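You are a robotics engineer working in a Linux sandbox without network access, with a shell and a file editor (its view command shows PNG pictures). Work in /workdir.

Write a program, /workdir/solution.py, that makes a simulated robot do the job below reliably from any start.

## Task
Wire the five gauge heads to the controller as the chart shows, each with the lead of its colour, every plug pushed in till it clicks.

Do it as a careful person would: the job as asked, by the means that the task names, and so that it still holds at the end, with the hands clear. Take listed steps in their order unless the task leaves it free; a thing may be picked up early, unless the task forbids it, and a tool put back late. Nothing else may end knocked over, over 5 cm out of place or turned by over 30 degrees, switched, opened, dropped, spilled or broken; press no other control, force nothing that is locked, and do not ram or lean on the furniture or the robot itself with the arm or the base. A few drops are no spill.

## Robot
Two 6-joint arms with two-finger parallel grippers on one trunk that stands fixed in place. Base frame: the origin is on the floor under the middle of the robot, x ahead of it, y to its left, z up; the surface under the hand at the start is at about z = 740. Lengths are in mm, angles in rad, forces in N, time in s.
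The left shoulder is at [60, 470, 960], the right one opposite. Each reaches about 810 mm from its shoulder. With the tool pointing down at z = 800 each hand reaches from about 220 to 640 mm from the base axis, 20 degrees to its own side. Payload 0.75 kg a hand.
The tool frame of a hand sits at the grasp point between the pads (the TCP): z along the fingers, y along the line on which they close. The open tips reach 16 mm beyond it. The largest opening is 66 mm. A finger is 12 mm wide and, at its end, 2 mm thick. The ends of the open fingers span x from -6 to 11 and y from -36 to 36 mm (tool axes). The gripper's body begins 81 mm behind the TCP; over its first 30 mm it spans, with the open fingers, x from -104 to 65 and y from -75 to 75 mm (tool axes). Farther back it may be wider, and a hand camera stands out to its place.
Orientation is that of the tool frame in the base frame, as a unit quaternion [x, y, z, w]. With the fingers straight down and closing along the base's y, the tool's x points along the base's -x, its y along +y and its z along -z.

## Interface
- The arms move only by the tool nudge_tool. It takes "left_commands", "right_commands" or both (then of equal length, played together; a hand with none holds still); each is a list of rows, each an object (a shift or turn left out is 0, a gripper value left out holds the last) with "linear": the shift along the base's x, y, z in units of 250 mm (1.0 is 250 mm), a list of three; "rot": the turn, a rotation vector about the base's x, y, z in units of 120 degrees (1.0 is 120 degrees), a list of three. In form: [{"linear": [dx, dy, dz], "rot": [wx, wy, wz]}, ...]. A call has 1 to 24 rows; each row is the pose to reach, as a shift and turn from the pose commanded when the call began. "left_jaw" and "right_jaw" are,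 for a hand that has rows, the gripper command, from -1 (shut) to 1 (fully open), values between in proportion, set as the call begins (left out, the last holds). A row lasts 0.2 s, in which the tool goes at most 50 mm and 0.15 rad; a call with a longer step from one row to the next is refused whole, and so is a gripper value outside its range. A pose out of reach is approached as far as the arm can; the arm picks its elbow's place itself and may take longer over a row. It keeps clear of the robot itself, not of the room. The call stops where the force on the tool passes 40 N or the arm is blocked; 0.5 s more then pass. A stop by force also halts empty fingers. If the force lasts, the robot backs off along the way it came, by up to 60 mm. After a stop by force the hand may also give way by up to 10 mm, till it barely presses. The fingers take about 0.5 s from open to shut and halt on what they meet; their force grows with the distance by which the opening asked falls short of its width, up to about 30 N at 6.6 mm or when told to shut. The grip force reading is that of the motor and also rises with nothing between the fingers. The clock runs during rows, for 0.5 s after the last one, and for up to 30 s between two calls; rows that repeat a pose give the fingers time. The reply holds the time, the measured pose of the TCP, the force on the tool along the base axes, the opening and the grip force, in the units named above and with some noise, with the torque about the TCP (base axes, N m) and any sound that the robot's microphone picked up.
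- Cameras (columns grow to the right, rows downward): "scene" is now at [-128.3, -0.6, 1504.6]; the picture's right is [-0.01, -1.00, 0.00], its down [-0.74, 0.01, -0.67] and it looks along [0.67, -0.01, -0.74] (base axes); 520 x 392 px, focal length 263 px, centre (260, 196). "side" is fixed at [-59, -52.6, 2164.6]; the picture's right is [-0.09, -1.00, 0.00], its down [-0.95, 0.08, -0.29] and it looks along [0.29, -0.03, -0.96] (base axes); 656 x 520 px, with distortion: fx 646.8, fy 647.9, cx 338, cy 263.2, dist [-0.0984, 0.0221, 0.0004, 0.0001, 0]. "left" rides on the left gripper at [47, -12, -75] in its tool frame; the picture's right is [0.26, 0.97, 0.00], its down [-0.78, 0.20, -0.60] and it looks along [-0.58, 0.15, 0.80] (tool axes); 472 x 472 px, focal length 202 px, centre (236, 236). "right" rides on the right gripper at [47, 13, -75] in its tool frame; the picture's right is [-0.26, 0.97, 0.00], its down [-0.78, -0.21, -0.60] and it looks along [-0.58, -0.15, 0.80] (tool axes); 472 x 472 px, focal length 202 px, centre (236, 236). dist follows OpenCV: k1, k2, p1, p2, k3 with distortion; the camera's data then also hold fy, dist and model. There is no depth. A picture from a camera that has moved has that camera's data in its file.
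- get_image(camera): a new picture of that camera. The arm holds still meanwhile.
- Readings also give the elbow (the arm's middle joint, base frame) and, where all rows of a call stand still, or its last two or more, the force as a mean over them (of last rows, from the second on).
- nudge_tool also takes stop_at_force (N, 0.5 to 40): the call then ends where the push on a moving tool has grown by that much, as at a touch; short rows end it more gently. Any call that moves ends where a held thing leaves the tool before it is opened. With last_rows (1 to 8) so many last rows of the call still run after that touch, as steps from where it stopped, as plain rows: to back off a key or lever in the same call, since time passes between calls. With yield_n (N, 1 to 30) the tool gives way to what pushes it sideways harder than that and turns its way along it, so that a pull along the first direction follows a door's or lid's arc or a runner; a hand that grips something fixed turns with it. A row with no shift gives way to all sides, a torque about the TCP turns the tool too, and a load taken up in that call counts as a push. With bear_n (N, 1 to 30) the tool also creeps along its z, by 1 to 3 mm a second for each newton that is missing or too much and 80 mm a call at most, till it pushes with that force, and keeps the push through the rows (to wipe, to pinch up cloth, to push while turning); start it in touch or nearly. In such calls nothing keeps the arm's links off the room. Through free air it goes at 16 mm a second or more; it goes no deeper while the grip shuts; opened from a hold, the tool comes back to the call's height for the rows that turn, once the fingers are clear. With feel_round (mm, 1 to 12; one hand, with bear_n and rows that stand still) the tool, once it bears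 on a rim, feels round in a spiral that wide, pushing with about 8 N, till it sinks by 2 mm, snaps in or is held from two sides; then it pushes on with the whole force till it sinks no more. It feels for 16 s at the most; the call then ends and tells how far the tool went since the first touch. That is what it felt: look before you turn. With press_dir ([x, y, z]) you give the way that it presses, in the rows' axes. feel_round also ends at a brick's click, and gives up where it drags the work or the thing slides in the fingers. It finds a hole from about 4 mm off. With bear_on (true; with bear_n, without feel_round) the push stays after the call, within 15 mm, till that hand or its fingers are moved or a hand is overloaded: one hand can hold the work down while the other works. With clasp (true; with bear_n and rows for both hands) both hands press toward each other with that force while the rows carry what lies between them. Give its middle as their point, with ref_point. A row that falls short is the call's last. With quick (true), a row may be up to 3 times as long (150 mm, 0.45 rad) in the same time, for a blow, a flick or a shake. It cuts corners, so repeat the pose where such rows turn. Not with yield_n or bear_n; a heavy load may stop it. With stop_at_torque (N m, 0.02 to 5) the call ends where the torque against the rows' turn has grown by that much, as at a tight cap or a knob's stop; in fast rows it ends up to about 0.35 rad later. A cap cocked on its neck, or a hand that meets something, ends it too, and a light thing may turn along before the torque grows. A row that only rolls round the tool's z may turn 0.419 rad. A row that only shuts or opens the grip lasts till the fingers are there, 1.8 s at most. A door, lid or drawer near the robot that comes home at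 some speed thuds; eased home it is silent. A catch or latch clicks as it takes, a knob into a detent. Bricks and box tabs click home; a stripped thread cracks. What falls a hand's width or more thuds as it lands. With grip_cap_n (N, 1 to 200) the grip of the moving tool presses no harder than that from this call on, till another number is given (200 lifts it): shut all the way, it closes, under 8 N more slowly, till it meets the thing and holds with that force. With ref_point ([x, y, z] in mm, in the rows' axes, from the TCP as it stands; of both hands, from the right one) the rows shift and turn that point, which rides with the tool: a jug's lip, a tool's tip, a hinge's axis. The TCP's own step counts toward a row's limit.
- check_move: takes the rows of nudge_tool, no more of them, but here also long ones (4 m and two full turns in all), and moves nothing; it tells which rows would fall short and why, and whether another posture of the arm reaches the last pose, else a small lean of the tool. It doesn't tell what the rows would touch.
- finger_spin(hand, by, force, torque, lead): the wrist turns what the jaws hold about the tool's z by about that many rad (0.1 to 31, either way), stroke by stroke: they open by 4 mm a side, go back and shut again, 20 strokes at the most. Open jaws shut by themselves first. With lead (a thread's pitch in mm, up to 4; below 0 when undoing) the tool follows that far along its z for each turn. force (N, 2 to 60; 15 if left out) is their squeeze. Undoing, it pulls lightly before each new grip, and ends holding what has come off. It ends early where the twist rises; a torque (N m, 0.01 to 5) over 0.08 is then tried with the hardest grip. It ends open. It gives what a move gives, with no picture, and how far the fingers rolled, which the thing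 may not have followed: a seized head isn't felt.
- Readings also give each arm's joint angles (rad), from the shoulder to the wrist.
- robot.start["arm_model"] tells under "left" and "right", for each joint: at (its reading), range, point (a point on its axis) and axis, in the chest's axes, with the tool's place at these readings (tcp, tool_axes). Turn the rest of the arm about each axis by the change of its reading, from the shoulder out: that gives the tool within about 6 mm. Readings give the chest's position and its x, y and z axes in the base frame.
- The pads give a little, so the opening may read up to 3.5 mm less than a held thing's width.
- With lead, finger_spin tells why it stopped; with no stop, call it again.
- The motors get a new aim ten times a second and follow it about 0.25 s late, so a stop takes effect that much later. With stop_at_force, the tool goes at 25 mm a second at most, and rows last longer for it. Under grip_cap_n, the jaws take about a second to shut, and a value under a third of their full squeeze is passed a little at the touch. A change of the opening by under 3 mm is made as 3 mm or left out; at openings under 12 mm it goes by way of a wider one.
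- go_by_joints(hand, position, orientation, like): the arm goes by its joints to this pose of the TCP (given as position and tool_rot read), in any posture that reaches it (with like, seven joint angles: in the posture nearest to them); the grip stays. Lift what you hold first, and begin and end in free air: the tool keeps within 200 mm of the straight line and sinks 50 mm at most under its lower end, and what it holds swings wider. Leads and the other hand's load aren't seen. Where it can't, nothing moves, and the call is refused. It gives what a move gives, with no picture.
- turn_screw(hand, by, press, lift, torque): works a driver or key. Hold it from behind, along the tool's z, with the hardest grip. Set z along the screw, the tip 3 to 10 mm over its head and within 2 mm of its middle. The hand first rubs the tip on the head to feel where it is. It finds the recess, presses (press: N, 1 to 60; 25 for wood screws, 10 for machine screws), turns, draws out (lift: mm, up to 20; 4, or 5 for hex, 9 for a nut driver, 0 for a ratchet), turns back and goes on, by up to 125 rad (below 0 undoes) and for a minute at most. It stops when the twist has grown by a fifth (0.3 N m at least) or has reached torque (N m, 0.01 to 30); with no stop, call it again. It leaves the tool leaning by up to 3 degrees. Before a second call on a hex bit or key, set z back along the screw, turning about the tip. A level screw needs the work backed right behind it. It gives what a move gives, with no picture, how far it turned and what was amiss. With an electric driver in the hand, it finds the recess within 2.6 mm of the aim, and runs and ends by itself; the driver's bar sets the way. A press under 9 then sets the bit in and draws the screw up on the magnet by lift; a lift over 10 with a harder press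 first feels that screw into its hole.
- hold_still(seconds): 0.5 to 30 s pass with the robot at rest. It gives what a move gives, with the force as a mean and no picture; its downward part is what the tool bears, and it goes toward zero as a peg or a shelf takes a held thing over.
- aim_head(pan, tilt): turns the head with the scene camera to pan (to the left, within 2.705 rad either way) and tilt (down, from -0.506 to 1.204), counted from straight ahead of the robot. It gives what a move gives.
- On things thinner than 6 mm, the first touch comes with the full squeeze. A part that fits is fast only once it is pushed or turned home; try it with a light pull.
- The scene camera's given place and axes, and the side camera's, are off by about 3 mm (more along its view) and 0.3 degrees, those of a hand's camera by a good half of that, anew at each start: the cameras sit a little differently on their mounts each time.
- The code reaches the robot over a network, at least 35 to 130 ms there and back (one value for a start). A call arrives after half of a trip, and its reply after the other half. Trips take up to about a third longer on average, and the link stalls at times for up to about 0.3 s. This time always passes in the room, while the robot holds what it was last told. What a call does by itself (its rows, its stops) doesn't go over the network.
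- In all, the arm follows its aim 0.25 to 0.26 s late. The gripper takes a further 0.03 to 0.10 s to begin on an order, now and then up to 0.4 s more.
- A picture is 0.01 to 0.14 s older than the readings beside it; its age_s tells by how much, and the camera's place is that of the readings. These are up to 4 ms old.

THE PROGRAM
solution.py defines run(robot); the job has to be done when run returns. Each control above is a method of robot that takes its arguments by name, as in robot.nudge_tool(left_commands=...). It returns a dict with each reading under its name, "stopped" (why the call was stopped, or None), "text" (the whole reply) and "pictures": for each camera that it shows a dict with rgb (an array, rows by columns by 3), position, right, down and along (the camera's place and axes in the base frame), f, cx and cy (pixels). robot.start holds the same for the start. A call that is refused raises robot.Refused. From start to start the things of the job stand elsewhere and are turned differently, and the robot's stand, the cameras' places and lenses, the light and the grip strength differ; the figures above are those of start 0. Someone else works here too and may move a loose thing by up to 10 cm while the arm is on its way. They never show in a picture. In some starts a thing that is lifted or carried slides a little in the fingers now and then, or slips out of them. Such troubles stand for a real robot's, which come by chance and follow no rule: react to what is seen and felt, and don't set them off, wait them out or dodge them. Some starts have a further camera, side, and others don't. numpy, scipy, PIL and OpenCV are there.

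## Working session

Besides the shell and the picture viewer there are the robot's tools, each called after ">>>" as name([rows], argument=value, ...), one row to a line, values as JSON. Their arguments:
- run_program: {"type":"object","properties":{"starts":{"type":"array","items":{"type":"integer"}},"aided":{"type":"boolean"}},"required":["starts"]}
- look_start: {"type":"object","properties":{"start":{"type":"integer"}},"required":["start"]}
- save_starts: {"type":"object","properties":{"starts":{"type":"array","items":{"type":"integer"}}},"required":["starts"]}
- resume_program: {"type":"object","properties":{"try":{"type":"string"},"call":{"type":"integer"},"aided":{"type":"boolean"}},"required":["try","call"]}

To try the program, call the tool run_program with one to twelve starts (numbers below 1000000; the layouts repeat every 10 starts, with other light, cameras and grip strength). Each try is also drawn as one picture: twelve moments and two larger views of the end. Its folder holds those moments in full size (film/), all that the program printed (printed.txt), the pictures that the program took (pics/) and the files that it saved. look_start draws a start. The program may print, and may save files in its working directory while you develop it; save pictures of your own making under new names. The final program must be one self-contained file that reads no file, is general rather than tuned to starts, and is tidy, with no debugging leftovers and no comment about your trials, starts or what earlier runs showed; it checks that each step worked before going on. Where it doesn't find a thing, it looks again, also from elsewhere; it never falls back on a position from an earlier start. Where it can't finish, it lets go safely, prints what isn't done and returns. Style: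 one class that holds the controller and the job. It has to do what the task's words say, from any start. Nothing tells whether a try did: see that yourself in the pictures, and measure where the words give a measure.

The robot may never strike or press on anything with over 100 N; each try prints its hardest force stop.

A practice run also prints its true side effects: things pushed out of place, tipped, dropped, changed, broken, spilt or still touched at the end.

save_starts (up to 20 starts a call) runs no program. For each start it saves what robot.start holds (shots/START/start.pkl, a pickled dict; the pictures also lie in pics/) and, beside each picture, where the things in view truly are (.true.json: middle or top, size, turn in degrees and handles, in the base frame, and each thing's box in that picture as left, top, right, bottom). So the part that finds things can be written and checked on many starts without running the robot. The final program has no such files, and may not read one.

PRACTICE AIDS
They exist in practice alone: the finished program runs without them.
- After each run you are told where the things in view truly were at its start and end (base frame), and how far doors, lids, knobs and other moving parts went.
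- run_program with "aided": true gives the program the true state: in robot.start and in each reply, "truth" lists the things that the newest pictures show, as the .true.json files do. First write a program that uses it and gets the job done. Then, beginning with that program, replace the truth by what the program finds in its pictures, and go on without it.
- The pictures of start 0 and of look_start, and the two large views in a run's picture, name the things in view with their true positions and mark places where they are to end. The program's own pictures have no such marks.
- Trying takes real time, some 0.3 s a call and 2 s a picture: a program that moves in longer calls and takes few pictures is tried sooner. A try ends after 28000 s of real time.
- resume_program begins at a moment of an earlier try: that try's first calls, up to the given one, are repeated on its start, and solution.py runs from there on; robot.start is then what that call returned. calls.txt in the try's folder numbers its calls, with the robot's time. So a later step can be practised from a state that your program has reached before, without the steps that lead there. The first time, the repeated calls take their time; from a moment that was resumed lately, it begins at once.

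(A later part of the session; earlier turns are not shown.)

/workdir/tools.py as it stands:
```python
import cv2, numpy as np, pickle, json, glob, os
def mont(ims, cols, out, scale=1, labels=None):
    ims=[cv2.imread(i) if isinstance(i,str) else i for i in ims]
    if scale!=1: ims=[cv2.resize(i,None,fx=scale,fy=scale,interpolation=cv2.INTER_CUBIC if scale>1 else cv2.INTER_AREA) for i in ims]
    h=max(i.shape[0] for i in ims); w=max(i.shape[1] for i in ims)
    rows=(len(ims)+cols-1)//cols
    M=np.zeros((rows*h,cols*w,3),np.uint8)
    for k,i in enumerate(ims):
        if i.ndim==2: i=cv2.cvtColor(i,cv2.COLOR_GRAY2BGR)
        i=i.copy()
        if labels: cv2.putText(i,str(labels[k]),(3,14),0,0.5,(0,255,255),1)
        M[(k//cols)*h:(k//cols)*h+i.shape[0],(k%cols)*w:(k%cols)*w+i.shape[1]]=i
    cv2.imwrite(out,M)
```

>>> run_program(starts=[300,301,302,303,304,305,306,307,308,309])

```text
start 300: the program ran to its end; ended at 982 s after 787 calls; force stops 2, the hardest at 40 N; side effects: none; picture: runs/038_start300/film.png
truly, at the start (base frame, mm): red gauge lead middle [399.0, -228.0, 743.0]; red gauge plug middle [351.0, 44.0, 747.0], turned 10.0 degrees; red gauge plug middle [448.0, -501.0, 747.0], turned -170.0 degrees; blue gauge lead middle [239.0, -144.0, 743.0]; blue gauge plug middle [224.0, 132.0, 747.0], turned 3.0 degrees; blue gauge plug middle [254.0, -420.0, 747.0], turned -177.0 degrees; yellow gauge lead middle [428.0, -234.0, 746.0]; yellow gauge plug middle [235.0, -250.0, 750.0], turned 134.0 degrees; yellow gauge plug middle [527.0, -442.0, 747.0], turned -173.0 degrees; green gauge lead middle [456.0, -19.0, 743.0]; green gauge plug middle [452.0, 257.0, 747.0], turned 5.0 degrees; green gauge plug middle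 [456.0, -295.0, 747.0], turned -176.0 degrees; white gauge lead middle [288.0, 23.0, 743.0]; white gauge plug middle [287.0, 299.0, 747.0], turned 0.0 degrees; white gauge plug middle [288.0, -254.0, 747.0], turned -180.0 degrees; wiring chart middle [749.0, -55.0, 873.0], turned -86.0 degrees
truly, at the end (base frame, mm): red gauge lead middle [373.0, 58.0, 763.0]; red gauge plug middle [502.0, 200.0, 795.0], turned -90.0 degrees; red gauge plug middle [503.0, -68.0, 795.0], turned -90.0 degrees; blue gauge lead middle [371.0, -10.0, 772.0]; blue gauge plug middle [502.0, 130.0, 795.0], turned -90.0 degrees; blue gauge plug middle [503.0, -152.0, 795.0], turned -90.0 degrees; yellow gauge lead middle [361.0, 6.0, 767.0]; yellow gauge plug middle [502.0, 60.0, 795.0], turned -90.0 degrees; yellow gauge plug middle [502.0, -26.0, 795.0], turned -90.0 degrees; green gauge lead middle [399.0, -163.0, 770.0]; green gauge plug middle [502.0, -194.0, 795.0], turned -91.0 degrees; green gauge plug middle [503.0, -280.0, 795.0], turned -90.0 degrees; white gauge lead middle [367.0, -232.0, 767.0]; white gauge plug middle [503.0, -110.0, 795.0], turned -90.0 degrees; white gauge plug middle [502.0, -350.0, 796.0], turned -90.0 degrees; box file middle [756.0, 520.0, 920.0], turned -90.0 degrees
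All ten plugs are home.

start 301: the program ran to its end; ended at 984 s after 758 calls; force stops 5, the hardest at 40 N; side effects: none; picture: runs/038_start301/film.png
truly, at the start (base frame, mm): red gauge lead middle [399.0, -153.0, 743.0]; red gauge plug middle [350.0, 118.0, 747.0], turned 13.0 degrees; red gauge plug middle [434.0, -427.0, 747.0], turned -171.0 degrees; blue gauge lead middle [299.0, -175.0, 743.0]; blue gauge plug middle [307.0, 98.0, 747.0], turned -15.0 degrees; blue gauge plug middle [332.0, -449.0, 747.0], turned -172.0 degrees; yellow gauge lead middle [490.0, -142.0, 743.0]; yellow gauge plug middle [445.0, 131.0, 747.0], turned 9.0 degrees; yellow gauge plug middle [535.0, -415.0, 747.0], turned -171.0 degrees; green gauge lead middle [391.0, -7.0, 743.0]; green gauge plug middle [411.0, 262.0, 747.0], turned 10.0 degrees; green gauge plug middle [357.0, -280.0, 747.0], turned 179.0 degrees; white gauge lead middle [264.0, 63.0, 743.0]; white gauge plug middle [216.0, 334.0, 747.0], turned 10.0 degrees; white gauge plug middle [310.0, -207.0, 747.0], turned -178.0 degrees
truly, at the end (base frame, mm): red gauge lead middle [374.0, 102.0, 763.0]; red gauge plug middle [503.0, 250.0, 795.0], turned -90.0 degrees; red gauge plug middle [502.0, -18.0, 796.0], turned -90.0 degrees; blue gauge lead middle [372.0, 41.0, 769.0]; blue gauge plug middle [502.0, 180.0, 795.0], turned -90.0 degrees; blue gauge plug middle [502.0, -102.0, 795.0], turned -90.0 degrees; yellow gauge lead middle [365.0, 94.0, 765.0]; yellow gauge plug middle [502.0, 110.0, 795.0], turned -90.0 degrees; yellow gauge plug middle [503.0, 24.0, 795.0], turned -90.0 degrees; green gauge lead middle [394.0, -118.0, 770.0]; green gauge plug middle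 [502.0, -144.0, 795.0], turned -90.0 degrees; green gauge plug middle [502.0, -230.0, 795.0], turned -90.0 degrees; white gauge lead middle [367.0, -182.0, 766.0]; white gauge plug middle [502.0, -60.0, 795.0], turned -90.0 degrees; white gauge plug middle [502.0, -300.0, 795.0], turned -90.0 degrees; box file middle [756.0, 570.0, 920.0], turned -90.0 degrees
All ten plugs are home.

start 302: the program ran to its end; ended at 847 s after 668 calls; force stops 2, the hardest at 40 N; side effects: none; picture: runs/038_start302/film.png
truly, at the start (base frame, mm): red gauge lead middle [343.0, -136.0, 744.0]; red gauge plug middle [343.0, 139.0, 747.0], turned 1.0 degrees; red gauge plug middle [351.0, -411.0, 747.0], turned -178.0 degrees; blue gauge lead middle [225.0, -98.0, 743.0]; blue gauge plug middle [205.0, 178.0, 747.0], turned 4.0 degrees; blue gauge plug middle [245.0, -374.0, 747.0], turned -176.0 degrees; yellow gauge lead middle [452.0, -117.0, 743.0]; yellow gauge plug middle [429.0, 158.0, 747.0], turned 5.0 degrees; yellow gauge plug middle [475.0, -393.0, 747.0], turned -175.0 degrees; green gauge lead middle [358.0, -18.0, 744.0]; green gauge plug middle [352.0, 257.0, 747.0], turned 4.0 degrees; green gauge plug middle [370.0, -293.0, 747.0], turned -174.0 degrees; white gauge lead middle [290.0, -135.0, 743.0]; white gauge plug middle [289.0, 141.0, 747.0], turned 0.0 degrees; white gauge plug middle [291.0, -412.0, 747.0], turned -180.0 degrees
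truly, at the end (base frame, mm): red gauge lead middle [373.0, 106.0, 764.0]; red gauge plug middle [502.0, 250.0, 795.0], turned -90.0 degrees; red gauge plug middle [502.0, -18.0, 795.0], turned -90.0 degrees; blue gauge lead middle [372.0, 39.0, 768.0]; blue gauge plug middle [502.0, 180.0, 795.0], turned -89.0 degrees; blue gauge plug middle [502.0, -102.0, 795.0], turned -90.0 degrees; yellow gauge lead middle [374.0, 114.0, 765.0]; yellow gauge plug middle [502.0, 110.0, 795.0], turned -90.0 degrees; yellow gauge plug middle [502.0, 24.0, 795.0], turned -90.0 degrees; green gauge lead middle [398.0, -116.0, 768.0]; green gauge plug middle [502.0, -144.0, 795.0], turned -90.0 degrees; green gauge plug middle [502.0, -230.0, 795.0], turned -90.0 degrees; white gauge lead middle [367.0, -177.0, 765.0]; white gauge plug middle [503.0, -60.0, 795.0], turned -90.0 degrees; white gauge plug middle [503.0, -300.0, 795.0], turned -90.0 degrees; box file middle [756.0, 570.0, 920.0], turned -90.0 degrees
All ten plugs are home.

start 303: the program ran to its end; ended at 885 s after 693 calls; force stops 1, the hardest at 40 N; side effects: none; picture: runs/038_start303/film.png
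truly, at the start (base frame, mm): red gauge lead middle [464.0, -275.0, 743.0]; red gauge plug middle [492.0, 0.0, 747.0], turned -6.0 degrees; red gauge plug middle [436.0, -550.0, 747.0], turned 174.0 degrees; blue gauge lead middle [261.0, -186.0, 743.0]; blue gauge plug middle [245.0, 90.0, 747.0], turned 3.0 degrees; blue gauge plug middle [276.0, -462.0, 747.0], turned -177.0 degrees; yellow gauge lead middle [436.0, -164.0, 743.0]; yellow gauge plug middle [456.0, 112.0, 747.0], turned -4.0 degrees; yellow gauge plug middle [416.0, -439.0, 747.0], turned 176.0 degrees; green gauge lead middle [359.0, -87.0, 743.0]; green gauge plug middle [326.0, 188.0, 747.0], turned 7.0 degrees; green gauge plug middle [393.0, -361.0, 747.0], turned -173.0 degrees; white gauge lead middle [339.0, -48.0, 744.0]; white gauge plug middle [405.0, 217.0, 747.0], turned -5.0 degrees; white gauge plug middle [290.0, -317.0, 747.0], turned 176.0 degrees
truly, at the end (base frame, mm): red gauge lead middle [375.0, 6.0, 765.0]; red gauge plug middle [502.0, 150.0, 795.0], turned -90.0 degrees; red gauge plug middle [502.0, -118.0, 795.0], turned -90.0 degrees; blue gauge lead middle [372.0, -58.0, 768.0]; blue gauge plug middle [503.0, 80.0, 795.0], turned -90.0 degrees; blue gauge plug middle [502.0, -202.0, 795.0], turned -90.0 degrees; yellow gauge lead middle [393.0, 25.0, 761.0]; yellow gauge plug middle [502.0, 10.0, 795.0], turned -90.0 degrees; yellow gauge plug middle [502.0, -76.0, 795.0], turned -90.0 degrees; green gauge lead middle [362.0, -271.0, 765.0]; green gauge plug middle [502.0, -330.0, 795.0], turned -90.0 degrees; white gauge lead middle [366.0, -282.0, 768.0]; white gauge plug middle [502.0, -160.0, 795.0], turned -90.0 degrees; white gauge plug middle [502.0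, -400.0, 795.0], turned -90.0 degrees; box file middle [756.0, 470.0, 920.0], turned -90.0 degrees
All ten plugs are home.

start 304: the program ran to its end; ended at 846 s after 674 calls; force stops 0; side effects: none; picture: runs/038_start304/film.png
truly, at the start (base frame, mm): red gauge lead middle [338.0, 20.0, 743.0]; red gauge plug middle [345.0, 297.0, 747.0], turned -1.0 degrees; red gauge plug middle [331.0, -256.0, 747.0], turned 179.0 degrees; blue gauge lead middle [233.0, -123.0, 743.0]; blue gauge plug middle [282.0, 145.0, 747.0], turned -11.0 degrees; blue gauge plug middle [231.0, -395.0, 747.0], turned -177.0 degrees; yellow gauge lead middle [393.0, -131.0, 743.0]; yellow gauge plug middle [395.0, 144.0, 747.0], turned 5.0 degrees; yellow gauge plug middle [367.0, -406.0, 747.0], turned 174.0 degrees; green gauge lead middle [442.0, 31.0, 743.0]; green gauge plug middle [408.0, 305.0, 747.0], turned 6.0 degrees; green gauge plug middle [474.0, -244.0, 747.0], turned -173.0 degrees; white gauge lead middle [247.0, 32.0, 743.0]; white gauge plug middle [245.0, 305.0, 747.0], turned -1.0 degrees; white gauge plug middle [265.0, -239.0, 747.0], turned 176.0 degrees
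truly, at the end (base frame, mm): red gauge lead middle [370.0, 115.0, 767.0]; red gauge plug middle [502.0, 250.0, 795.0], turned -90.0 degrees; red gauge plug middle [503.0, -18.0, 795.0], turned -90.0 degrees; blue gauge lead middle [372.0, 42.0, 767.0]; blue gauge plug middle [503.0, 180.0, 795.0], turned -90.0 degrees; blue gauge plug middle [503.0, -102.0, 795.0], turned -90.0 degrees; yellow gauge lead middle [371.0, 108.0, 765.0]; yellow gauge plug middle [503.0, 110.0, 795.0], turned -90.0 degrees; yellow gauge plug middle [502.0, 24.0, 795.0], turned -90.0 degrees; green gauge lead middle [365.0, -217.0, 766.0]; green gauge plug middle [502.0, -144.0, 795.0], turned -90.0 degrees; green gauge plug middle [502.0, -230.0, 795.0], turned -90.0 degrees; white gauge lead middle [367.0, -183.0, 768.0]; white gauge plug middle [502.0, -60.0, 795.0], turned -90.0 degrees; white gauge plug middle [502.0, -300.0, 795.0], turned -90.0 degrees; box file middle [756.0, 570.0, 920.0], turned -90.0 degrees
All ten plugs are home.

start 305: the program ran to its end; ended at 996 s after 768 calls; force stops 0; side effects: none; picture: runs/038_start305/film.png
truly, at the start (base frame, mm): red gauge lead middle [365.0, -101.0, 743.0]; red gauge plug middle [357.0, 176.0, 747.0], turned 2.0 degrees; red gauge plug middle [374.0, -378.0, 747.0], turned -179.0 degrees; blue gauge lead middle [268.0, -88.0, 743.0]; blue gauge plug middle [263.0, 187.0, 747.0], turned 3.0 degrees; blue gauge plug middle [290.0, -362.0, 747.0], turned -175.0 degrees; yellow gauge lead middle [478.0, 45.0, 743.0]; yellow gauge plug middle [467.0, 321.0, 747.0], turned 2.0 degrees; yellow gauge plug middle [490.0, -231.0, 747.0], turned -178.0 degrees; green gauge lead middle [401.0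, 23.0, 743.0]; green gauge plug middle [414.0, 298.0, 747.0], turned -3.0 degrees; green gauge plug middle [396.0, -253.0, 747.0], turned 179.0 degrees; white gauge lead middle [326.0, -4.0, 743.0]; white gauge plug middle [346.0, 270.0, 747.0], turned -12.0 degrees; white gauge plug middle [266.0, -267.0, 747.0], turned 152.0 degrees
truly, at the end (base frame, mm): red gauge lead middle [371.0, 115.0, 763.0]; red gauge plug middle [502.0, 250.0, 795.0], turned -90.0 degrees; red gauge plug middle [502.0, -18.0, 795.0], turned -90.0 degrees; blue gauge lead middle [372.0, 41.0, 769.0]; blue gauge plug middle [502.0, 180.0, 795.0], turned -90.0 degrees; blue gauge plug middle [503.0, -102.0, 795.0], turned -90.0 degrees; yellow gauge lead middle [361.0, 80.0, 764.0]; yellow gauge plug middle [502.0, 110.0, 795.0], turned -90.0 degrees; yellow gauge plug middle [502.0, 24.0, 795.0], turned -90.0 degrees; green gauge lead middle [361.0, -184.0, 765.0]; green gauge plug middle [502.0, -144.0, 795.0], turned -90.0 degrees; green gauge plug middle [502.0, -230.0, 795.0], turned -90.0 degrees; white gauge lead middle [367.0, -179.0, 764.0]; white gauge plug middle [502.0, -60.0, 795.0], turned -90.0 degrees; white gauge plug middle [503.0, -300.0, 795.0], turned -90.0 degrees; box file middle [756.0, 570.0, 920.0], turned -90.0 degrees
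All ten plugs are home.

start 306: the program ran to its end; ended at 934 s after 711 calls; force stops 1, the hardest at 40 N; side effects: none; picture: runs/038_start306/film.png
truly, at the start (base frame, mm): red gauge lead middle [343.0, 113.0, 743.0]; red gauge plug middle [337.0, 389.0, 747.0], turned 1.0 degrees; red gauge plug middle [350.0, -164.0, 747.0], turned -179.0 degrees; blue gauge lead middle [236.0, -52.0, 743.0]; blue gauge plug middle [222.0, 223.0, 747.0], turned 0.0 degrees; blue gauge plug middle [253.0, -328.0, 747.0], turned -176.0 degrees; yellow gauge lead middle [464.0, -98.0, 743.0]; yellow gauge plug middle [437.0, 177.0, 747.0], turned 6.0 degrees; yellow gauge plug middle [486.0, -374.0, 747.0], turned -175.0 degrees; green gauge lead middle [449.0, -32.0, 743.0]; green gauge plug middle [496.0, 235.0, 747.0], turned 3.0 degrees; green gauge plug middle [407.0, -302.0, 747.0], turned 175.0 degrees; white gauge lead middle [213.0, 5.0, 743.0]; white gauge plug middle [264.0, 272.0, 747.0], turned -8.0 degrees; white gauge plug middle [214.0, -266.0, 747.0], turned -170.0 degrees
truly, at the end (base frame, mm): red gauge lead middle [373.0, 174.0, 762.0]; red gauge plug middle [502.0, 300.0, 795.0], turned -90.0 degrees; red gauge plug middle [502.0, 32.0, 795.0], turned -90.0 degrees; blue gauge lead middle [372.0, 92.0, 770.0]; blue gauge plug middle [502.0, 230.0, 795.0], turned -90.0 degrees; blue gauge plug middle [502.0, -52.0, 795.0], turned -90.0 degrees; yellow gauge lead middle [361.0, 129.0, 764.0]; yellow gauge plug middle [502.0, 160.0, 795.0], turned -90.0 degrees; yellow gauge plug middle [502.0, 74.0, 795.0], turned -90.0 degrees; green gauge lead middle [363.0, -136.0, 761.0]; green gauge plug middle [502.0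, -94.0, 795.0], turned -90.0 degrees; green gauge plug middle [502.0, -180.0, 795.0], turned -90.0 degrees; white gauge lead middle [367.0, -133.0, 765.0]; white gauge plug middle [502.0, -10.0, 795.0], turned -90.0 degrees; white gauge plug middle [502.0, -250.0, 795.0], turned -91.0 degrees; box file middle [756.0, 620.0, 920.0], turned -90.0 degrees
All ten plugs are home.

start 307: the program ran to its end; ended at 835 s after 685 calls; force stops 0; side effects: none; picture: runs/038_start307/film.png
truly, at the start (base frame, mm): red gauge lead middle [342.0, -139.0, 743.0]; red gauge plug middle [308.0, 135.0, 748.0], turned 14.0 degrees; red gauge plug middle [359.0, -416.0, 747.0], turned -176.0 degrees; blue gauge lead middle [297.0, 30.0, 744.0]; blue gauge plug middle [361.0, 298.0, 747.0], turned -10.0 degrees; blue gauge plug middle [253.0, -240.0, 747.0], turned -178.0 degrees; yellow gauge lead middle [469.0, -127.0, 743.0]; yellow gauge plug middle [393.0, 139.0, 747.0], turned 18.0 degrees; yellow gauge plug middle [530.0, -396.0, 747.0], turned -169.0 degrees; green gauge lead middle [425.0, -14.0, 743.0]; green gauge plug middle [442.0, 261.0, 747.0], turned 1.0 degrees; green gauge plug middle [405.0, -289.0, 747.0], turned 176.0 degrees; white gauge lead middle [279.0, -16.0, 743.0]; white gauge plug middle [272.0, 254.0, 747.0], turned -8.0 degrees; white gauge plug middle [320.0, -283.0, 747.0], turned 178.0 degrees
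truly, at the end (base frame, mm): red gauge lead middle [375.0, 55.0, 761.0]; red gauge plug middle [502.0, 200.0, 795.0], turned -90.0 degrees; red gauge plug middle [502.0, -68.0, 795.0], turned -90.0 degrees; blue gauge lead middle [372.0, -9.0, 766.0]; blue gauge plug middle [502.0, 130.0, 795.0], turned -90.0 degrees; blue gauge plug middle [502.0, -152.0, 795.0], turned -90.0 degrees; yellow gauge lead middle [361.0, 0.0, 767.0]; yellow gauge plug middle [502.0, 60.0, 795.0], turned -90.0 degrees; yellow gauge plug middle [502.0, -26.0, 795.0], turned -90.0 degrees; green gauge lead middle [397.0, -166.0, 767.0]; green gauge plug middle [502.0, -194.0, 795.0], turned -90.0 degrees; green gauge plug middle [502.0, -280.0, 795.0], turned -90.0 degrees; white gauge lead middle [367.0, -225.0, 766.0]; white gauge plug middle [502.0, -110.0, 795.0], turned -90.0 degrees; white gauge plug middle [502.0, -350.0, 796.0], turned -90.0 degrees; box file middle [756.0, 520.0, 920.0], turned -90.0 degrees
All ten plugs are home.

start 308: the program ran to its end; ended at 955 s after 798 calls; force stops 5, the hardest at 40 N; side effects: none; picture: runs/038_start308/film.png
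truly, at the start (base frame, mm): red gauge lead middle [415.0, -61.0, 748.0]; red gauge plug middle [470.0, 206.0, 747.0], turned -1.0 degrees; red gauge plug middle [336.0, -326.0, 749.0], turned 166.0 degrees; blue gauge lead middle [264.0, -78.0, 744.0]; blue gauge plug middle [306.0, 194.0, 747.0], turned -6.0 degrees; blue gauge plug middle [254.0, -351.0, 747.0], turned -175.0 degrees; yellow gauge lead middle [424.0, 50.0, 743.0]; yellow gauge plug middle [420.0, 325.0, 747.0], turned 0.0 degrees; yellow gauge plug middle [426.0, -224.0, 747.0], turned 174.0 degrees; green gauge lead middle [356.0, 55.0, 743.0]; green gauge plug middle [354.0, 332.0, 747.0], turned 0.0 degrees; green gauge plug middle [356.0, -222.0, 747.0], turned 179.0 degrees; white gauge lead middle [270.0, -54.0, 743.0]; white gauge plug middle [267.0, 218.0, 747.0], turned -5.0 degrees; white gauge plug middle [291.0, -325.0, 747.0], turned 175.0 degrees; wiring chart middle [744.0, 26.0, 873.0], turned -86.0 degrees
truly, at the end (base frame, mm): red gauge lead middle [371.0, 108.0, 765.0]; red gauge plug middle [502.0, 250.0, 795.0], turned -90.0 degrees; red gauge plug middle [503.0, -18.0, 795.0], turned -90.0 degrees; blue gauge lead middle [372.0, 42.0, 767.0]; blue gauge plug middle [503.0, 180.0, 795.0], turned -90.0 degrees; blue gauge plug middle [502.0, -102.0, 795.0], turned -90.0 degrees; yellow gauge lead middle [466.0, 156.0, 781.0]; yellow gauge plug middle [502.0, 110.0, 795.0], turned -91.0 degrees; yellow gauge plug middle [502.0, 24.0, 795.0], turned -90.0 degrees; green gauge lead middle [362.0, -187.0, 764.0]; green gauge plug middle [502.0, -144.0, 795.0], turned -90.0 degrees; green gauge plug middle [502.0, -230.0, 795.0], turned -90.0 degrees; white gauge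 lead middle [367.0, -183.0, 768.0]; white gauge plug middle [502.0, -60.0, 795.0], turned -91.0 degrees; white gauge plug middle [502.0, -300.0, 795.0], turned -90.0 degrees; box file middle [756.0, 570.0, 920.0], turned -90.0 degrees
All ten plugs are home.

start 309: the program ran to its end; ended at 730 s after 618 calls; force stops 1, the hardest at 40 N; side effects: none; picture: runs/038_start309/film.png
truly, at the start (base frame, mm): red gauge lead middle [341.0, 161.0, 743.0]; red gauge plug middle [345.0, 437.0, 747.0], turned -3.0 degrees; red gauge plug middle [338.0, -116.0, 747.0], turned 179.0 degrees; blue gauge lead middle [216.0, 44.0, 743.0]; blue gauge plug middle [207.0, 321.0, 747.0], turned 2.0 degrees; blue gauge plug middle [225.0, -232.0, 747.0], turned -178.0 degrees; yellow gauge lead middle [469.0, 103.0, 743.0]; yellow gauge plug middle [451.0, 378.0, 747.0], turned 4.0 degrees; yellow gauge plug middle [487.0, -173.0, 747.0], turned -176.0 degrees; green gauge lead middle [363.0, 74.0, 743.0]; green gauge plug middle [357.0, 350.0, 747.0], turned 1.0 degrees; green gauge plug middle [369.0, -202.0, 747.0], turned -179.0 degrees; white gauge lead middle [259.0, 145.0, 743.0]; white gauge plug middle [230.0, 420.0, 747.0], turned 6.0 degrees; white gauge plug middle [288.0, -130.0, 747.0], turned -174.0 degrees
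truly, at the end (base frame, mm): red gauge lead middle [371.0, 213.0, 764.0]; red gauge plug middle [502.0, 350.0, 795.0], turned -89.0 degrees; red gauge plug middle [502.0, 82.0, 795.0], turned -90.0 degrees; blue gauge lead middle [371.0, 141.0, 771.0]; blue gauge plug middle [503.0, 280.0, 795.0], turned -90.0 degrees; blue gauge plug middle [502.0, -2.0, 795.0], turned -90.0 degrees; yellow gauge lead middle [360.0, 173.0, 765.0]; yellow gauge plug middle [502.0, 210.0, 795.0], turned -90.0 degrees; yellow gauge plug middle [502.0, 124.0, 795.0], turned -90.0 degrees; green gauge lead middle [361.0, -104.0, 765.0]; green gauge plug middle [502.0, -44.0, 795.0], turned -90.0 degrees; green gauge plug middle [502.0, -130.0, 795.0], turned -91.0 degrees; white gauge lead middle [366.0, -83.0, 768.0]; white gauge plug middle [503.0, 40.0, 795.0], turned -90.0 degrees; white gauge plug middle [502.0, -200.0, 795.0], turned -91.0 degrees; clipboard middle [716.0, -500.0, 749.0], turned -95.0 degrees
All ten plugs are home.
```

```bash
cd /workdir && cat last.py && python last.py 038_start303 && ls runs/038_start303 runs/038_start303/film
```

```text
import sys,glob,cv2,numpy as np,os
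from tools import mont
ims=[];lab=[]
for r in sys.argv[1:]:
    F=sorted(glob.glob(f'runs/{r}/pics/*.png'),key=lambda f:int(os.path.basename(f).split('_')[0]))[-10:]
    for f in F:
        im=cv2.imread(f)[::-1,::-1][170:340,120:350].copy(); ims.append(im); lab.append(r[-3:]+' '+os.path.basename(f)[:-4])
mont(ims,5,'tmp/a.png',1.5,lab)
runs/038_start303:
calls.txt
film
film.png
pics
printed.txt
solution.py

runs/038_start303/film:
00_0s.png
01_35s.png
02_64s.png
03_109s.png
04_163s.png
05_207s.png
06_293s.png
07_370s.png
08_513s.png
09_704s.png
10_781s.png
11_885s.png
```

View /workdir/runs/038_start303/film.png

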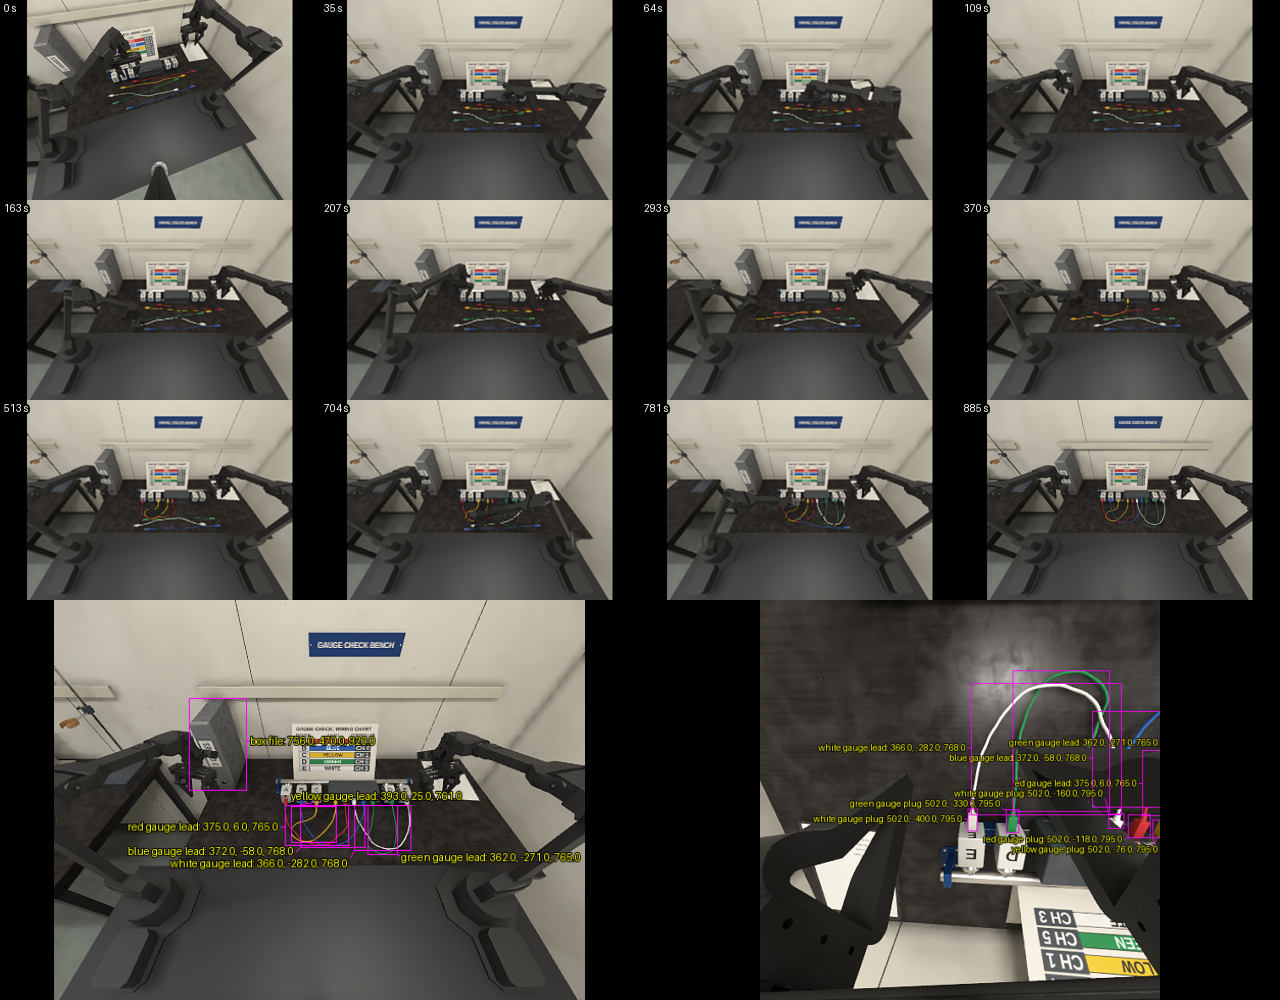

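View /workdir/tmp/a.png

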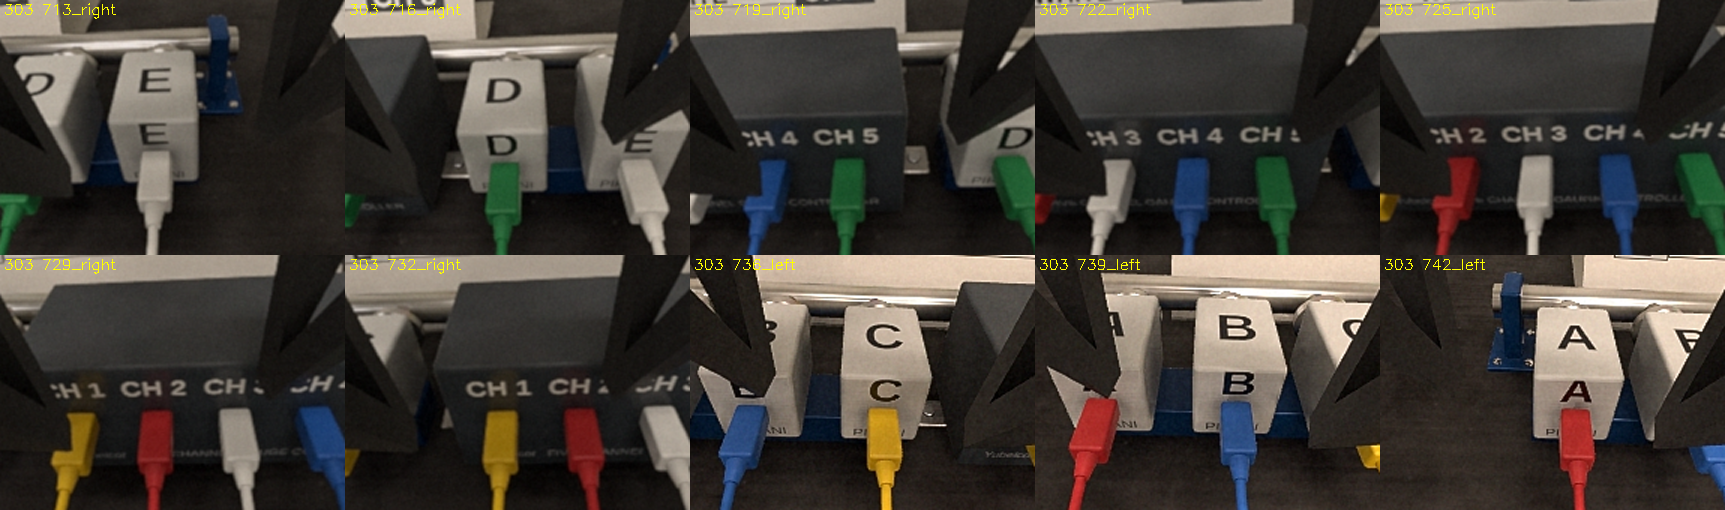

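```bash
cd /workdir && head -5 runs/038_start303/calls.txt | cut -c1-300; for r in runs/038_start30*; do echo $r $(grep -ci click $r/calls.txt) $(grep -ci thud $r/calls.txt) $(grep -ciE "slip|left the" $r/calls.txt); done; cat runs/038_start308/printed.txt | cut -c1-200 | head
```

```text
1 0.8 s go_by_joints
2 4.0 s nudge_tool
3 4.8 s go_by_joints
4 6.2 s nudge_tool
5 7.5 s aim_head
runs/038_start300 0 0 0
runs/038_start301 0 0 0
runs/038_start302 0 0 0
runs/038_start303 0 0 0
runs/038_start304 0 0 0
runs/038_start305 0 0 0
runs/038_start306 0 0 0
runs/038_start307 0 0 0
runs/038_start308 0 0 0
runs/038_start309 0 0 0
All ten plugs are home.
```

```bash
cd /workdir && cat dev.py | head -120; cat sm.sh; grep -l TETHER runs/03[2-7]*/printed.txt
```

```text
import pickle, time, traceback
np.set_printoptions(precision=2, suppress=True, linewidth=200)
def show(p):
    return f"{np.round(p[:3,3],1)} {np.round(Rotation.from_matrix(p[:3,:3]).as_euler('ZYX',degrees=True),1)}"
def hshow(held):
    g=inverse(held); return f"tip {np.round(apply(g,[0,0,16.5]),1)} tilt {np.degrees(np.arctan2(g[0,2],-g[2,2])):.1f} yaxis {g[:3,1].round(2)}"
class Dev(Wiring):
    def __init__(s, robot):
        s.f=open('log.txt','w'); s.views=[]; s.calls=[]; s.n=0; s.truth=robot.start.get('truth'); s.t0=time.time(); s.watch=None; s.fits=[]
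        super().__init__(robot)
    def say(s,*a):
        print(f"[{s.n} t{s.reply['clock']:.0f} r{time.time()-s.t0:.0f}]",*a,file=s.f); s.f.flush()
    def call(s,control,**k):
        ok=super().call(control,**k); s.n+=1
        if not ok:
            try: getattr(s.robot,control)(**k)
            except Exception as e: s.say('REFUSED',control,str(e)[:300])
            return ok
        s.calls.append((s.n,control,k,{a:b for a,b in s.reply.items() if a not in('pictures','truth','text')},{h:s.arms[h].joints.copy() for h in HANDS}))
        if s.reply['stopped']: s.say('STOP',s.reply['stopped'][:90],[s.tool(h)[:3,3].round() for h in HANDS])
        if 'reach' in s.reply['text']: s.say('REACH',[l for l in s.reply['text'].split('\n') if 'reach' in l])
        if s.reply.get('heard') and not(s.watch and s.reply['heard']=='snap'): s.say('HEARD',s.reply['heard'])
        if s.watch:
            h,held,sock=s.watch; e=s.tip_error(h,held,sock); s.trace.append('%.1f'%e[0]+('(%.1f,%.1f)'%tuple(e[1:]) if -5<e[0]<1.5 else '')+('!' if s.reply.get('heard') else '')+('S' if s.reply['stopped'] else ''))
        return ok
    def look(s,cam):
        if cam in HANDS: s.wait()
        r=s.robot.get_image(camera=cam); s.n+=1; s.truth=r.get('truth')
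        v=s.view_of(cam,r['pictures'][cam]); v.n=s.n; v.truth=s.truth; v.seated=dict(s.seated); v.rig=s.rig; v.errors=s.errors.copy(); v.width=s.arms[cam].width if cam in HANDS else 0; s.views.append(v); return v
    def fit_front(s,view,*a):
        view.front=super().fit_front(view,*a); return view.front
    def fit_plug(s,view,*a,**k):
        f=super().fit_plug(view,*a,**k)
        if f is not None: s.fits.append(f)
        return f
    def bestfit(s,view,pose):
        view.fit=min(s.fits,key=lambda f:np.linalg.norm(f.pose[:2,3]-pose[:2,3]),default=None); return view.fit
    def sight_rig(s,view):
        before=inverse(s.rig)@view.pose
        r=super().sight_rig(view)
        if r is None: s.say('rig NOT seen',view.camera)
        else:
            g=gap(before,view.front.pose); s.say('rig',view.camera,'n',view.front.count,'jump',g[:3],np.degrees(g[3:]),'misfit %.1f'%s.sightings[-1].misfit,'loc-glob',(r[:3,3]-s.rig[:3,3]))
        return r
    def learn_arms(s,p):
        r=super().learn_arms(p); e=s.errors; s.say('RIG',r,p,e[:4],'sag',np.degrees(e[4:8]))
        for h in HANDS:
            a=e[s.arms[h].errors]; s.say(h,np.degrees(a[:6]),a[6:9],np.degrees(a[9:12]),a[12:])
        return r
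    def chart_evidence(s,v,p):
        e=super().chart_evidence(v,p); s.say('chart view',v.camera,p,e.max(2)[1:].ravel()); return e
    def read_chart(s,p):
        r=super().read_chart(p); s.say('CHART',p,r); return r
    def tplugs(s,col):
        return [(frame(np.array(t['centre'],float),turn('z',t['yaw']+90))@frame([-2.6,0,0]),t) for t in s.truth or [] if t['name']==col+' gauge plug']
    def near(s,col,pos):
        tr=sorted(s.tplugs(col),key=lambda a:np.linalg.norm(a[0][:3,3]-pos))[:1]
        return [(p[:3,3].round(1),t['yaw']+90,t['tilt'],t['foot_top_z']) for p,t in tr]
    def map_table(s,view):
        view.kind='survey'; super().map_table(view)
        s.say('survey',view.camera,view.tool[:3,3].round(),' '.join(f"{p.colour[0]}({p.pose[0,3]:.0f},{p.pose[1,3]:.0f},{heading(p.pose):.0f}|{p.score:.2f})" for p in s.loose if p.fresh))
    def gtxt(s,g): return None if g is None else f"{g.hand} {'direct' if g.direct else 'move'} tilt {g.tilt} lean {g.lean} along {g.kind[0]} high {g.kind[1]} flip {g.flip} open {g.opening} cost {g.cost:.1f}"
    def choose_grasp(s,p,*a):
        g=super().choose_grasp(p,*a)
        if g: s.say('  option',p.socket,p.pose[:3,3].round(),'%.0f roll %.0f'%(heading(p.pose),p.roll),s.gtxt(g))
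        return g
    def next_step(s,colour,sockets):
        r=super().next_step(colour,sockets); s.say('PLAN',colour,r and f"{r[0].socket} ({r[0].pose[0,3]:.0f},{r[0].pose[1,3]:.0f},{heading(r[0].pose):.0f} r{r[0].roll:.0f}) "+s.gtxt(r[1])); return r
    def examine(s,view,plug,*a):
        s.fits=[]; view.kind='close'; view.colour=plug.colour; view.expected=plug.pose.copy(); r=super().examine(view,plug,*a); f=s.bestfit(view,plug.pose)
        s.say('close',r,None if f is None else 'q%.2f '%f.quality+show(f.pose),'truth',s.near(plug.colour,plug.pose[:3,3])); return r
    def centre_on_lead(s,views,plug,g):
        b=plug.pose@g.pose
        for view in views: view.kind='lead'; view.expected=plug.pose@g.spot
        r=super().centre_on_lead(views,plug,g); s.say('close',r,'lead',len(views),show(b),'shift',(plug.pose@g.pose-b)[:3,3]); return r
    def look_at_lead(s,p):
        super().look_at_lead(p); s.say('LEAD',{a:x[:2,3].round().tolist() for a,x in p.lead.items()})
    def fit_held(s,view,colour,held):
        s.fits=[]; view.kind='held'; view.colour=colour; view.expected=view.tool@held; r=super().fit_held(view,colour,held); f=s.bestfit(view,view.tool@r)
        s.say('held',None if f is None else 'q%.2f '%f.quality+hshow(r),'w',s.arms[view.camera].width); return r
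    def grip(s,h,opening):
        r=super().grip(h,opening); s.say('grip',h,opening,'->',r,'at',s.tool(h)[:3,3].round(1),'F',s.reply[h+'_wrist_force']); return r
    def choose_place(s,*a):
        t=time.process_time(); r=super().choose_place(*a); s.say('  place',None if r[1] is None else show(r[1]),'cost %.1f %.1fs'%(r[0],time.process_time()-t)); return r
    def lay_down(s,plug,*a):
        super().lay_down(plug,*a); s.say('LAID',plug.colour,show(plug.pose)); s.look('scene')
    def run_in(s,h,held,sock,off):
        s.watch=(h,held,sock); s.trace=[]
        r=super().run_in(h,held,sock,off); s.watch=None
        if r is None: s.say('RUN-IN FAILED',' '.join(s.trace))
        s.trace=s.trace[-2:]; return r
    def note_tether(s,view,plug,held):
        super().note_tether(view,plug,held)
        if plug.tether: s.say('TETHER',plug.colour,plug.tether)
    def press(s,h,held,sock,off,lag,*a):
        s.watch=(h,held,sock); s.trace.append('|')
        r=super().press(h,held,sock,off,lag,*a); s.watch=None
        s.say('CLICKED' if r else 'MISSED',off,' '.join(s.trace)); s.trace=[]; return r
    def inspect(s,colour,name):
        s.fits=[]; r=super().inspect(colour,name); v=s.views[-1]; v.kind='inspect'; v.colour=colour; v.name=name; f=v.fit=max(s.fits,key=lambda f:f.quality,default=None)
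        s.say('INSPECT',colour,name,r and round(r,1),f and 'q%.2f'%f.quality,s.near(colour,s.socket(name)[:3,3])); return r
    def get_ready(s):
        try: return super().get_ready()
        except Exception: s.say(traceback.format_exc()); raise
    def wire_all(s):
        try: super().wire_all()
        except Exception: s.say(traceback.format_exc()); raise
    def wire(s,*a,**k):
        n=s.n; super().wire(*a,**k)
        if s.n>n: s.say('SEATED',len(s.seated),*s.seated); s.look('scene'); s.save()
    def travel(s,h,pose,*a,**k):
        r=super().travel(h,pose,*a,**k)
        if not r: s.say('TRAVEL FAILED',h,show(pose),s.posture(h,pose,.1))
        return r
    def go(s,h,pose,*a,**k):
        r=super().go(h,pose,*a,**k)
        if not r: s.say('GO FAILED',h,show(pose))
        return r
    def save(s):
        V=[SimpleNamespace(**{k:x for k,x in vars(v).items() if k not in('free','fingers','rgb')}) for v in s.views]
# sm.sh RUNDIR : one-line story of a dev run
grep -e PLAN -e CLICKED -e LAID -e HEARD -e TETHER -e "close False" -e STOP -e MISSED runs/$1/log.txt | sed -E 's/^\[([0-9]+) [^]]*\] /\1:/; s/^[0-9]+:CLICKED.*/*/; s/^[0-9]+:MISSED.*/miss/; s/^[0-9]+:STOP.*held thing.*/SLIP/; s/^[0-9]+:STOP.*/S/; s/^[0-9]+:close False.*/notseen/; s/PLAN ([a-z])[a-z]* ([A-Z0-9]+) \(([^ ]*) r([-0-9]+)\) ([lr])[a-z]* ([dm])[a-z]* tilt ([0-9]+) lean ([-0-9]+) along ([-0-9]+) high ([0-9]) flip ([01]).*cost ([0-9]+).*/\1\2(\3)\6 l\8 a\9/; s/ l0//; s/ a4$//; s/^[0-9]+:LAID ([a-z])[a-z]* \[ *([-0-9]+)\.[0-9]* +([-0-9]+)\..*/>(\2,\3)/' | tr '\n' ' '; echo
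```

```bash
cd /workdir && cat src/00_head.py | sed -n 1,110p; ls runs/038_start308/pics | head -8; cat runs/038_start308/pics/$(ls runs/038_start308/pics | grep json | sed -n 20p)
```

```text
"""Wire five gauge heads to their controller with two arms and their cameras.

Poses are 4 x 4 matrices in the base frame; lengths are in mm, angles in rad unless
a name says degrees. The rig's frame has its origin in the middle of socket CH3,
x into the sockets and y to the left. A plug's frame has its origin in the middle of
its body, x towards its nose and z across its thin side.
"""
import base64
from types import SimpleNamespace

import cv2
import numpy as np
from scipy.ndimage import gaussian_filter1d
from scipy.spatial.transform import Rotation

HANDS = ('left', 'right')
SIDE = {'left': 1, 'right': -1}
JOINTS = [0, 1, 3, 4, 5, 6]

# The bench, the rig and the leads as built.
GAUGES = {'A': 310, 'B': 240, 'C': 170, 'D': -170, 'E': -240}
CHANNELS = {'CH1': 84, 'CH2': 42, 'CH3': 0, 'CH4': -42, 'CH5': -84}
SOCKETS = {**GAUGES, **CHANNELS}
TABLE = 740.
SOCKET_HEIGHT = 55.
# A plug: half the sizes of its body, the radius of the body's edges, and how far ahead its nose ends.
BODY = np.array([15., 8., 7.])
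ROUNDING = 2.1
TIP = BODY[0] + 11.
# How far a plug may stand out of its socket: to count as flush, and with its latch still holding.
FLUSH, PLAY = 1., 3.
COLOURS = ('red', 'blue', 'yellow', 'green', 'white')
# How far a lead reaches: from plug to plug, and from a socket that holds one plug to the other.
LENGTH, SPAN = 555., 490.
# The way from one plug of a wired lead round a point to the other at which the lead is taut.
TAUT = 455.
# How far to either side of the rig's middle, and of the robot's, a plug may be laid down.
ASIDE = 620.
# What a hand must not touch: boxes in the rig's frame (from, to), and the robot's own front edge (x, z).
RIG_BOXES = [((0, -114, -55), (90, 114, 40)), ((24, -275, -55), (80, 345, -28)), ((65, -335, -55), (200, 405, 45)),
             *(((0, y - 23, -25), (70, y + 23, 31)) for y in GAUGES.values())]
CHART_BOX = ((160, -500, -55), (400, 600, 280))
LEDGE = (177., 834.)
# The chart's form: the height of its middle row, its lean in degrees, and its rows' places up the sheet.
CHART_HEIGHT, CHART_LEAN, CHART_ROWS = 878., 33., (68, 34, 0, -34, -68)

# The lettering of the rig's front, three pixels to the millimetre, as a PNG.
FRONT_SCALE, FRONT_LEFT, FRONT_TOP = 3., 345., 44.
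FRONT_INK = @INK@
# Parts of the front that are matched one by one: y, z, half width, half height.
PATCHES = np.array(
    [p for y in GAUGES.values() for p in
     [(y, 0, 10, 7), (y, 17, 11, 9), (y + 9, -16.5, 9, 5.5), (y - 9, -16.5, 9, 5.5)]]
    + [p for y in CHANNELS.values() for p in [(y, 0, 10, 8), (y + 6, 24, 12, 8), (y - 12, 24, 7, 8)]]
    + [(y, -39.5, 11, 6) for y in range(90, -91, -20)])

# Sections of a finger along the tool's z: z, x from and to, y from and to beyond its pad.
FINGER = [(16.5, -4, 5.5, 0, 2), (0, -9, 9.5, 0, 9), (-38, -23, 21, 2, 22), (-50, -30, 30, 3, 25),
          (-57, -29, 29, 3, 26), (-60, -23, 22, 4, 26), (-75, -23, 22, 4, 26)]
# The rest of the hand as boxes in the tool's frame: the rail, two cameras and the wrist.
HAND_BOXES = [((-25, -76, -96), (20, 76, -73)), ((40, -30, -90), (65, 30, -68)), ((-110, -28, -140), (-50, 28, -97)),
              ((-35, -35, -200), (35, 35, -96))]
EMPTY = 0.6  # the opening under which shut fingers hold nothing
# The joints' stiffness in N mm to the rad, and where to aim beside a socket's middle (y, z), try after try.
STIFFNESS = 1000. * np.array([220, 220, 340, 600, 600, 600])
OFFSETS = [(0, .5), (0, .5), (0, 1.8), (1.3, .5), (-1.3, .5), (0, -1)]
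# The left hand's places for looking over the table (x, y, z, yaw, tilt); the first is also where it waits.
LOOKOUTS = [(375, 410, 975, -15, -14), (378, 115, 985, -15, -14), (460, 115, 935, -15, 4), (460, 400, 935, -15, 4),
            (400, 600, 975, -15, -14)]
SPARE_LOOKOUTS = [(x, y, 865, yaw, tilt) for x, yaw, tilt in ((290, 20, -5), (370, -40, 0), (420, 10, 15))
                  for y in (650, 500, 350, 200, 50)]
# The map of the table: mm to a cell, and the cells' places.
CELL = 2.
MAP_X, MAP_Y = np.arange(170, 560, CELL), np.arange(-800, 800, CELL)
SURE = 1.  # the score from which a shape on the table is taken for a plug without a second look


def frame(position=(0, 0, 0), rotation=np.eye(3)):
    pose = np.eye(4)
    pose[:3, :3], pose[:3, 3] = rotation, position
    return pose


def turn(axes, *degrees):
    return Rotation.from_euler(axes, degrees if len(axes) > 1 else degrees[0], degrees=True).as_matrix()


def apply(pose, points):
    return np.asarray(points, float) @ pose[:3, :3].T + pose[:3, 3]


def inverse(pose):
    return frame(-pose[:3, 3] @ pose[:3, :3], pose[:3, :3].T)


def moved(pose, step):
    """The pose shifted by step[:3] and turned about its own origin by step[3:]."""
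    step = np.asarray(step, float)
    rotation = cv2.Rodrigues(step[3:])[0] if len(step) > 3 else np.eye(3)
    return frame(pose[:3, 3] + step[:3], rotation @ pose[:3, :3])


def gap(start, end):
    """The step that moves one pose onto another."""
    rotation = Rotation.from_matrix(end[:3, :3] @ start[:3, :3].T)
    return np.r_[end[:3, 3] - start[:3, 3], rotation.as_rotvec()]


def heading(pose):
    return np.degrees(np.arctan2(pose[1, 0], pose[0, 0]))
000_left.json
000_left.png
000_right.json
000_right.png
000_scene.json
000_scene.png
000_side.json
000_side.png
{"position": [351.6, 111.6, 1073.3], "right": [-0.0081, 1.0, 0.0036], "down": [0.9355, 0.0063, 0.3533], "along": [0.3532, 0.0062, -0.9355], "f": 201.7, "cx": 236.0, "cy": 236.0, "age_s": 0.023}
```

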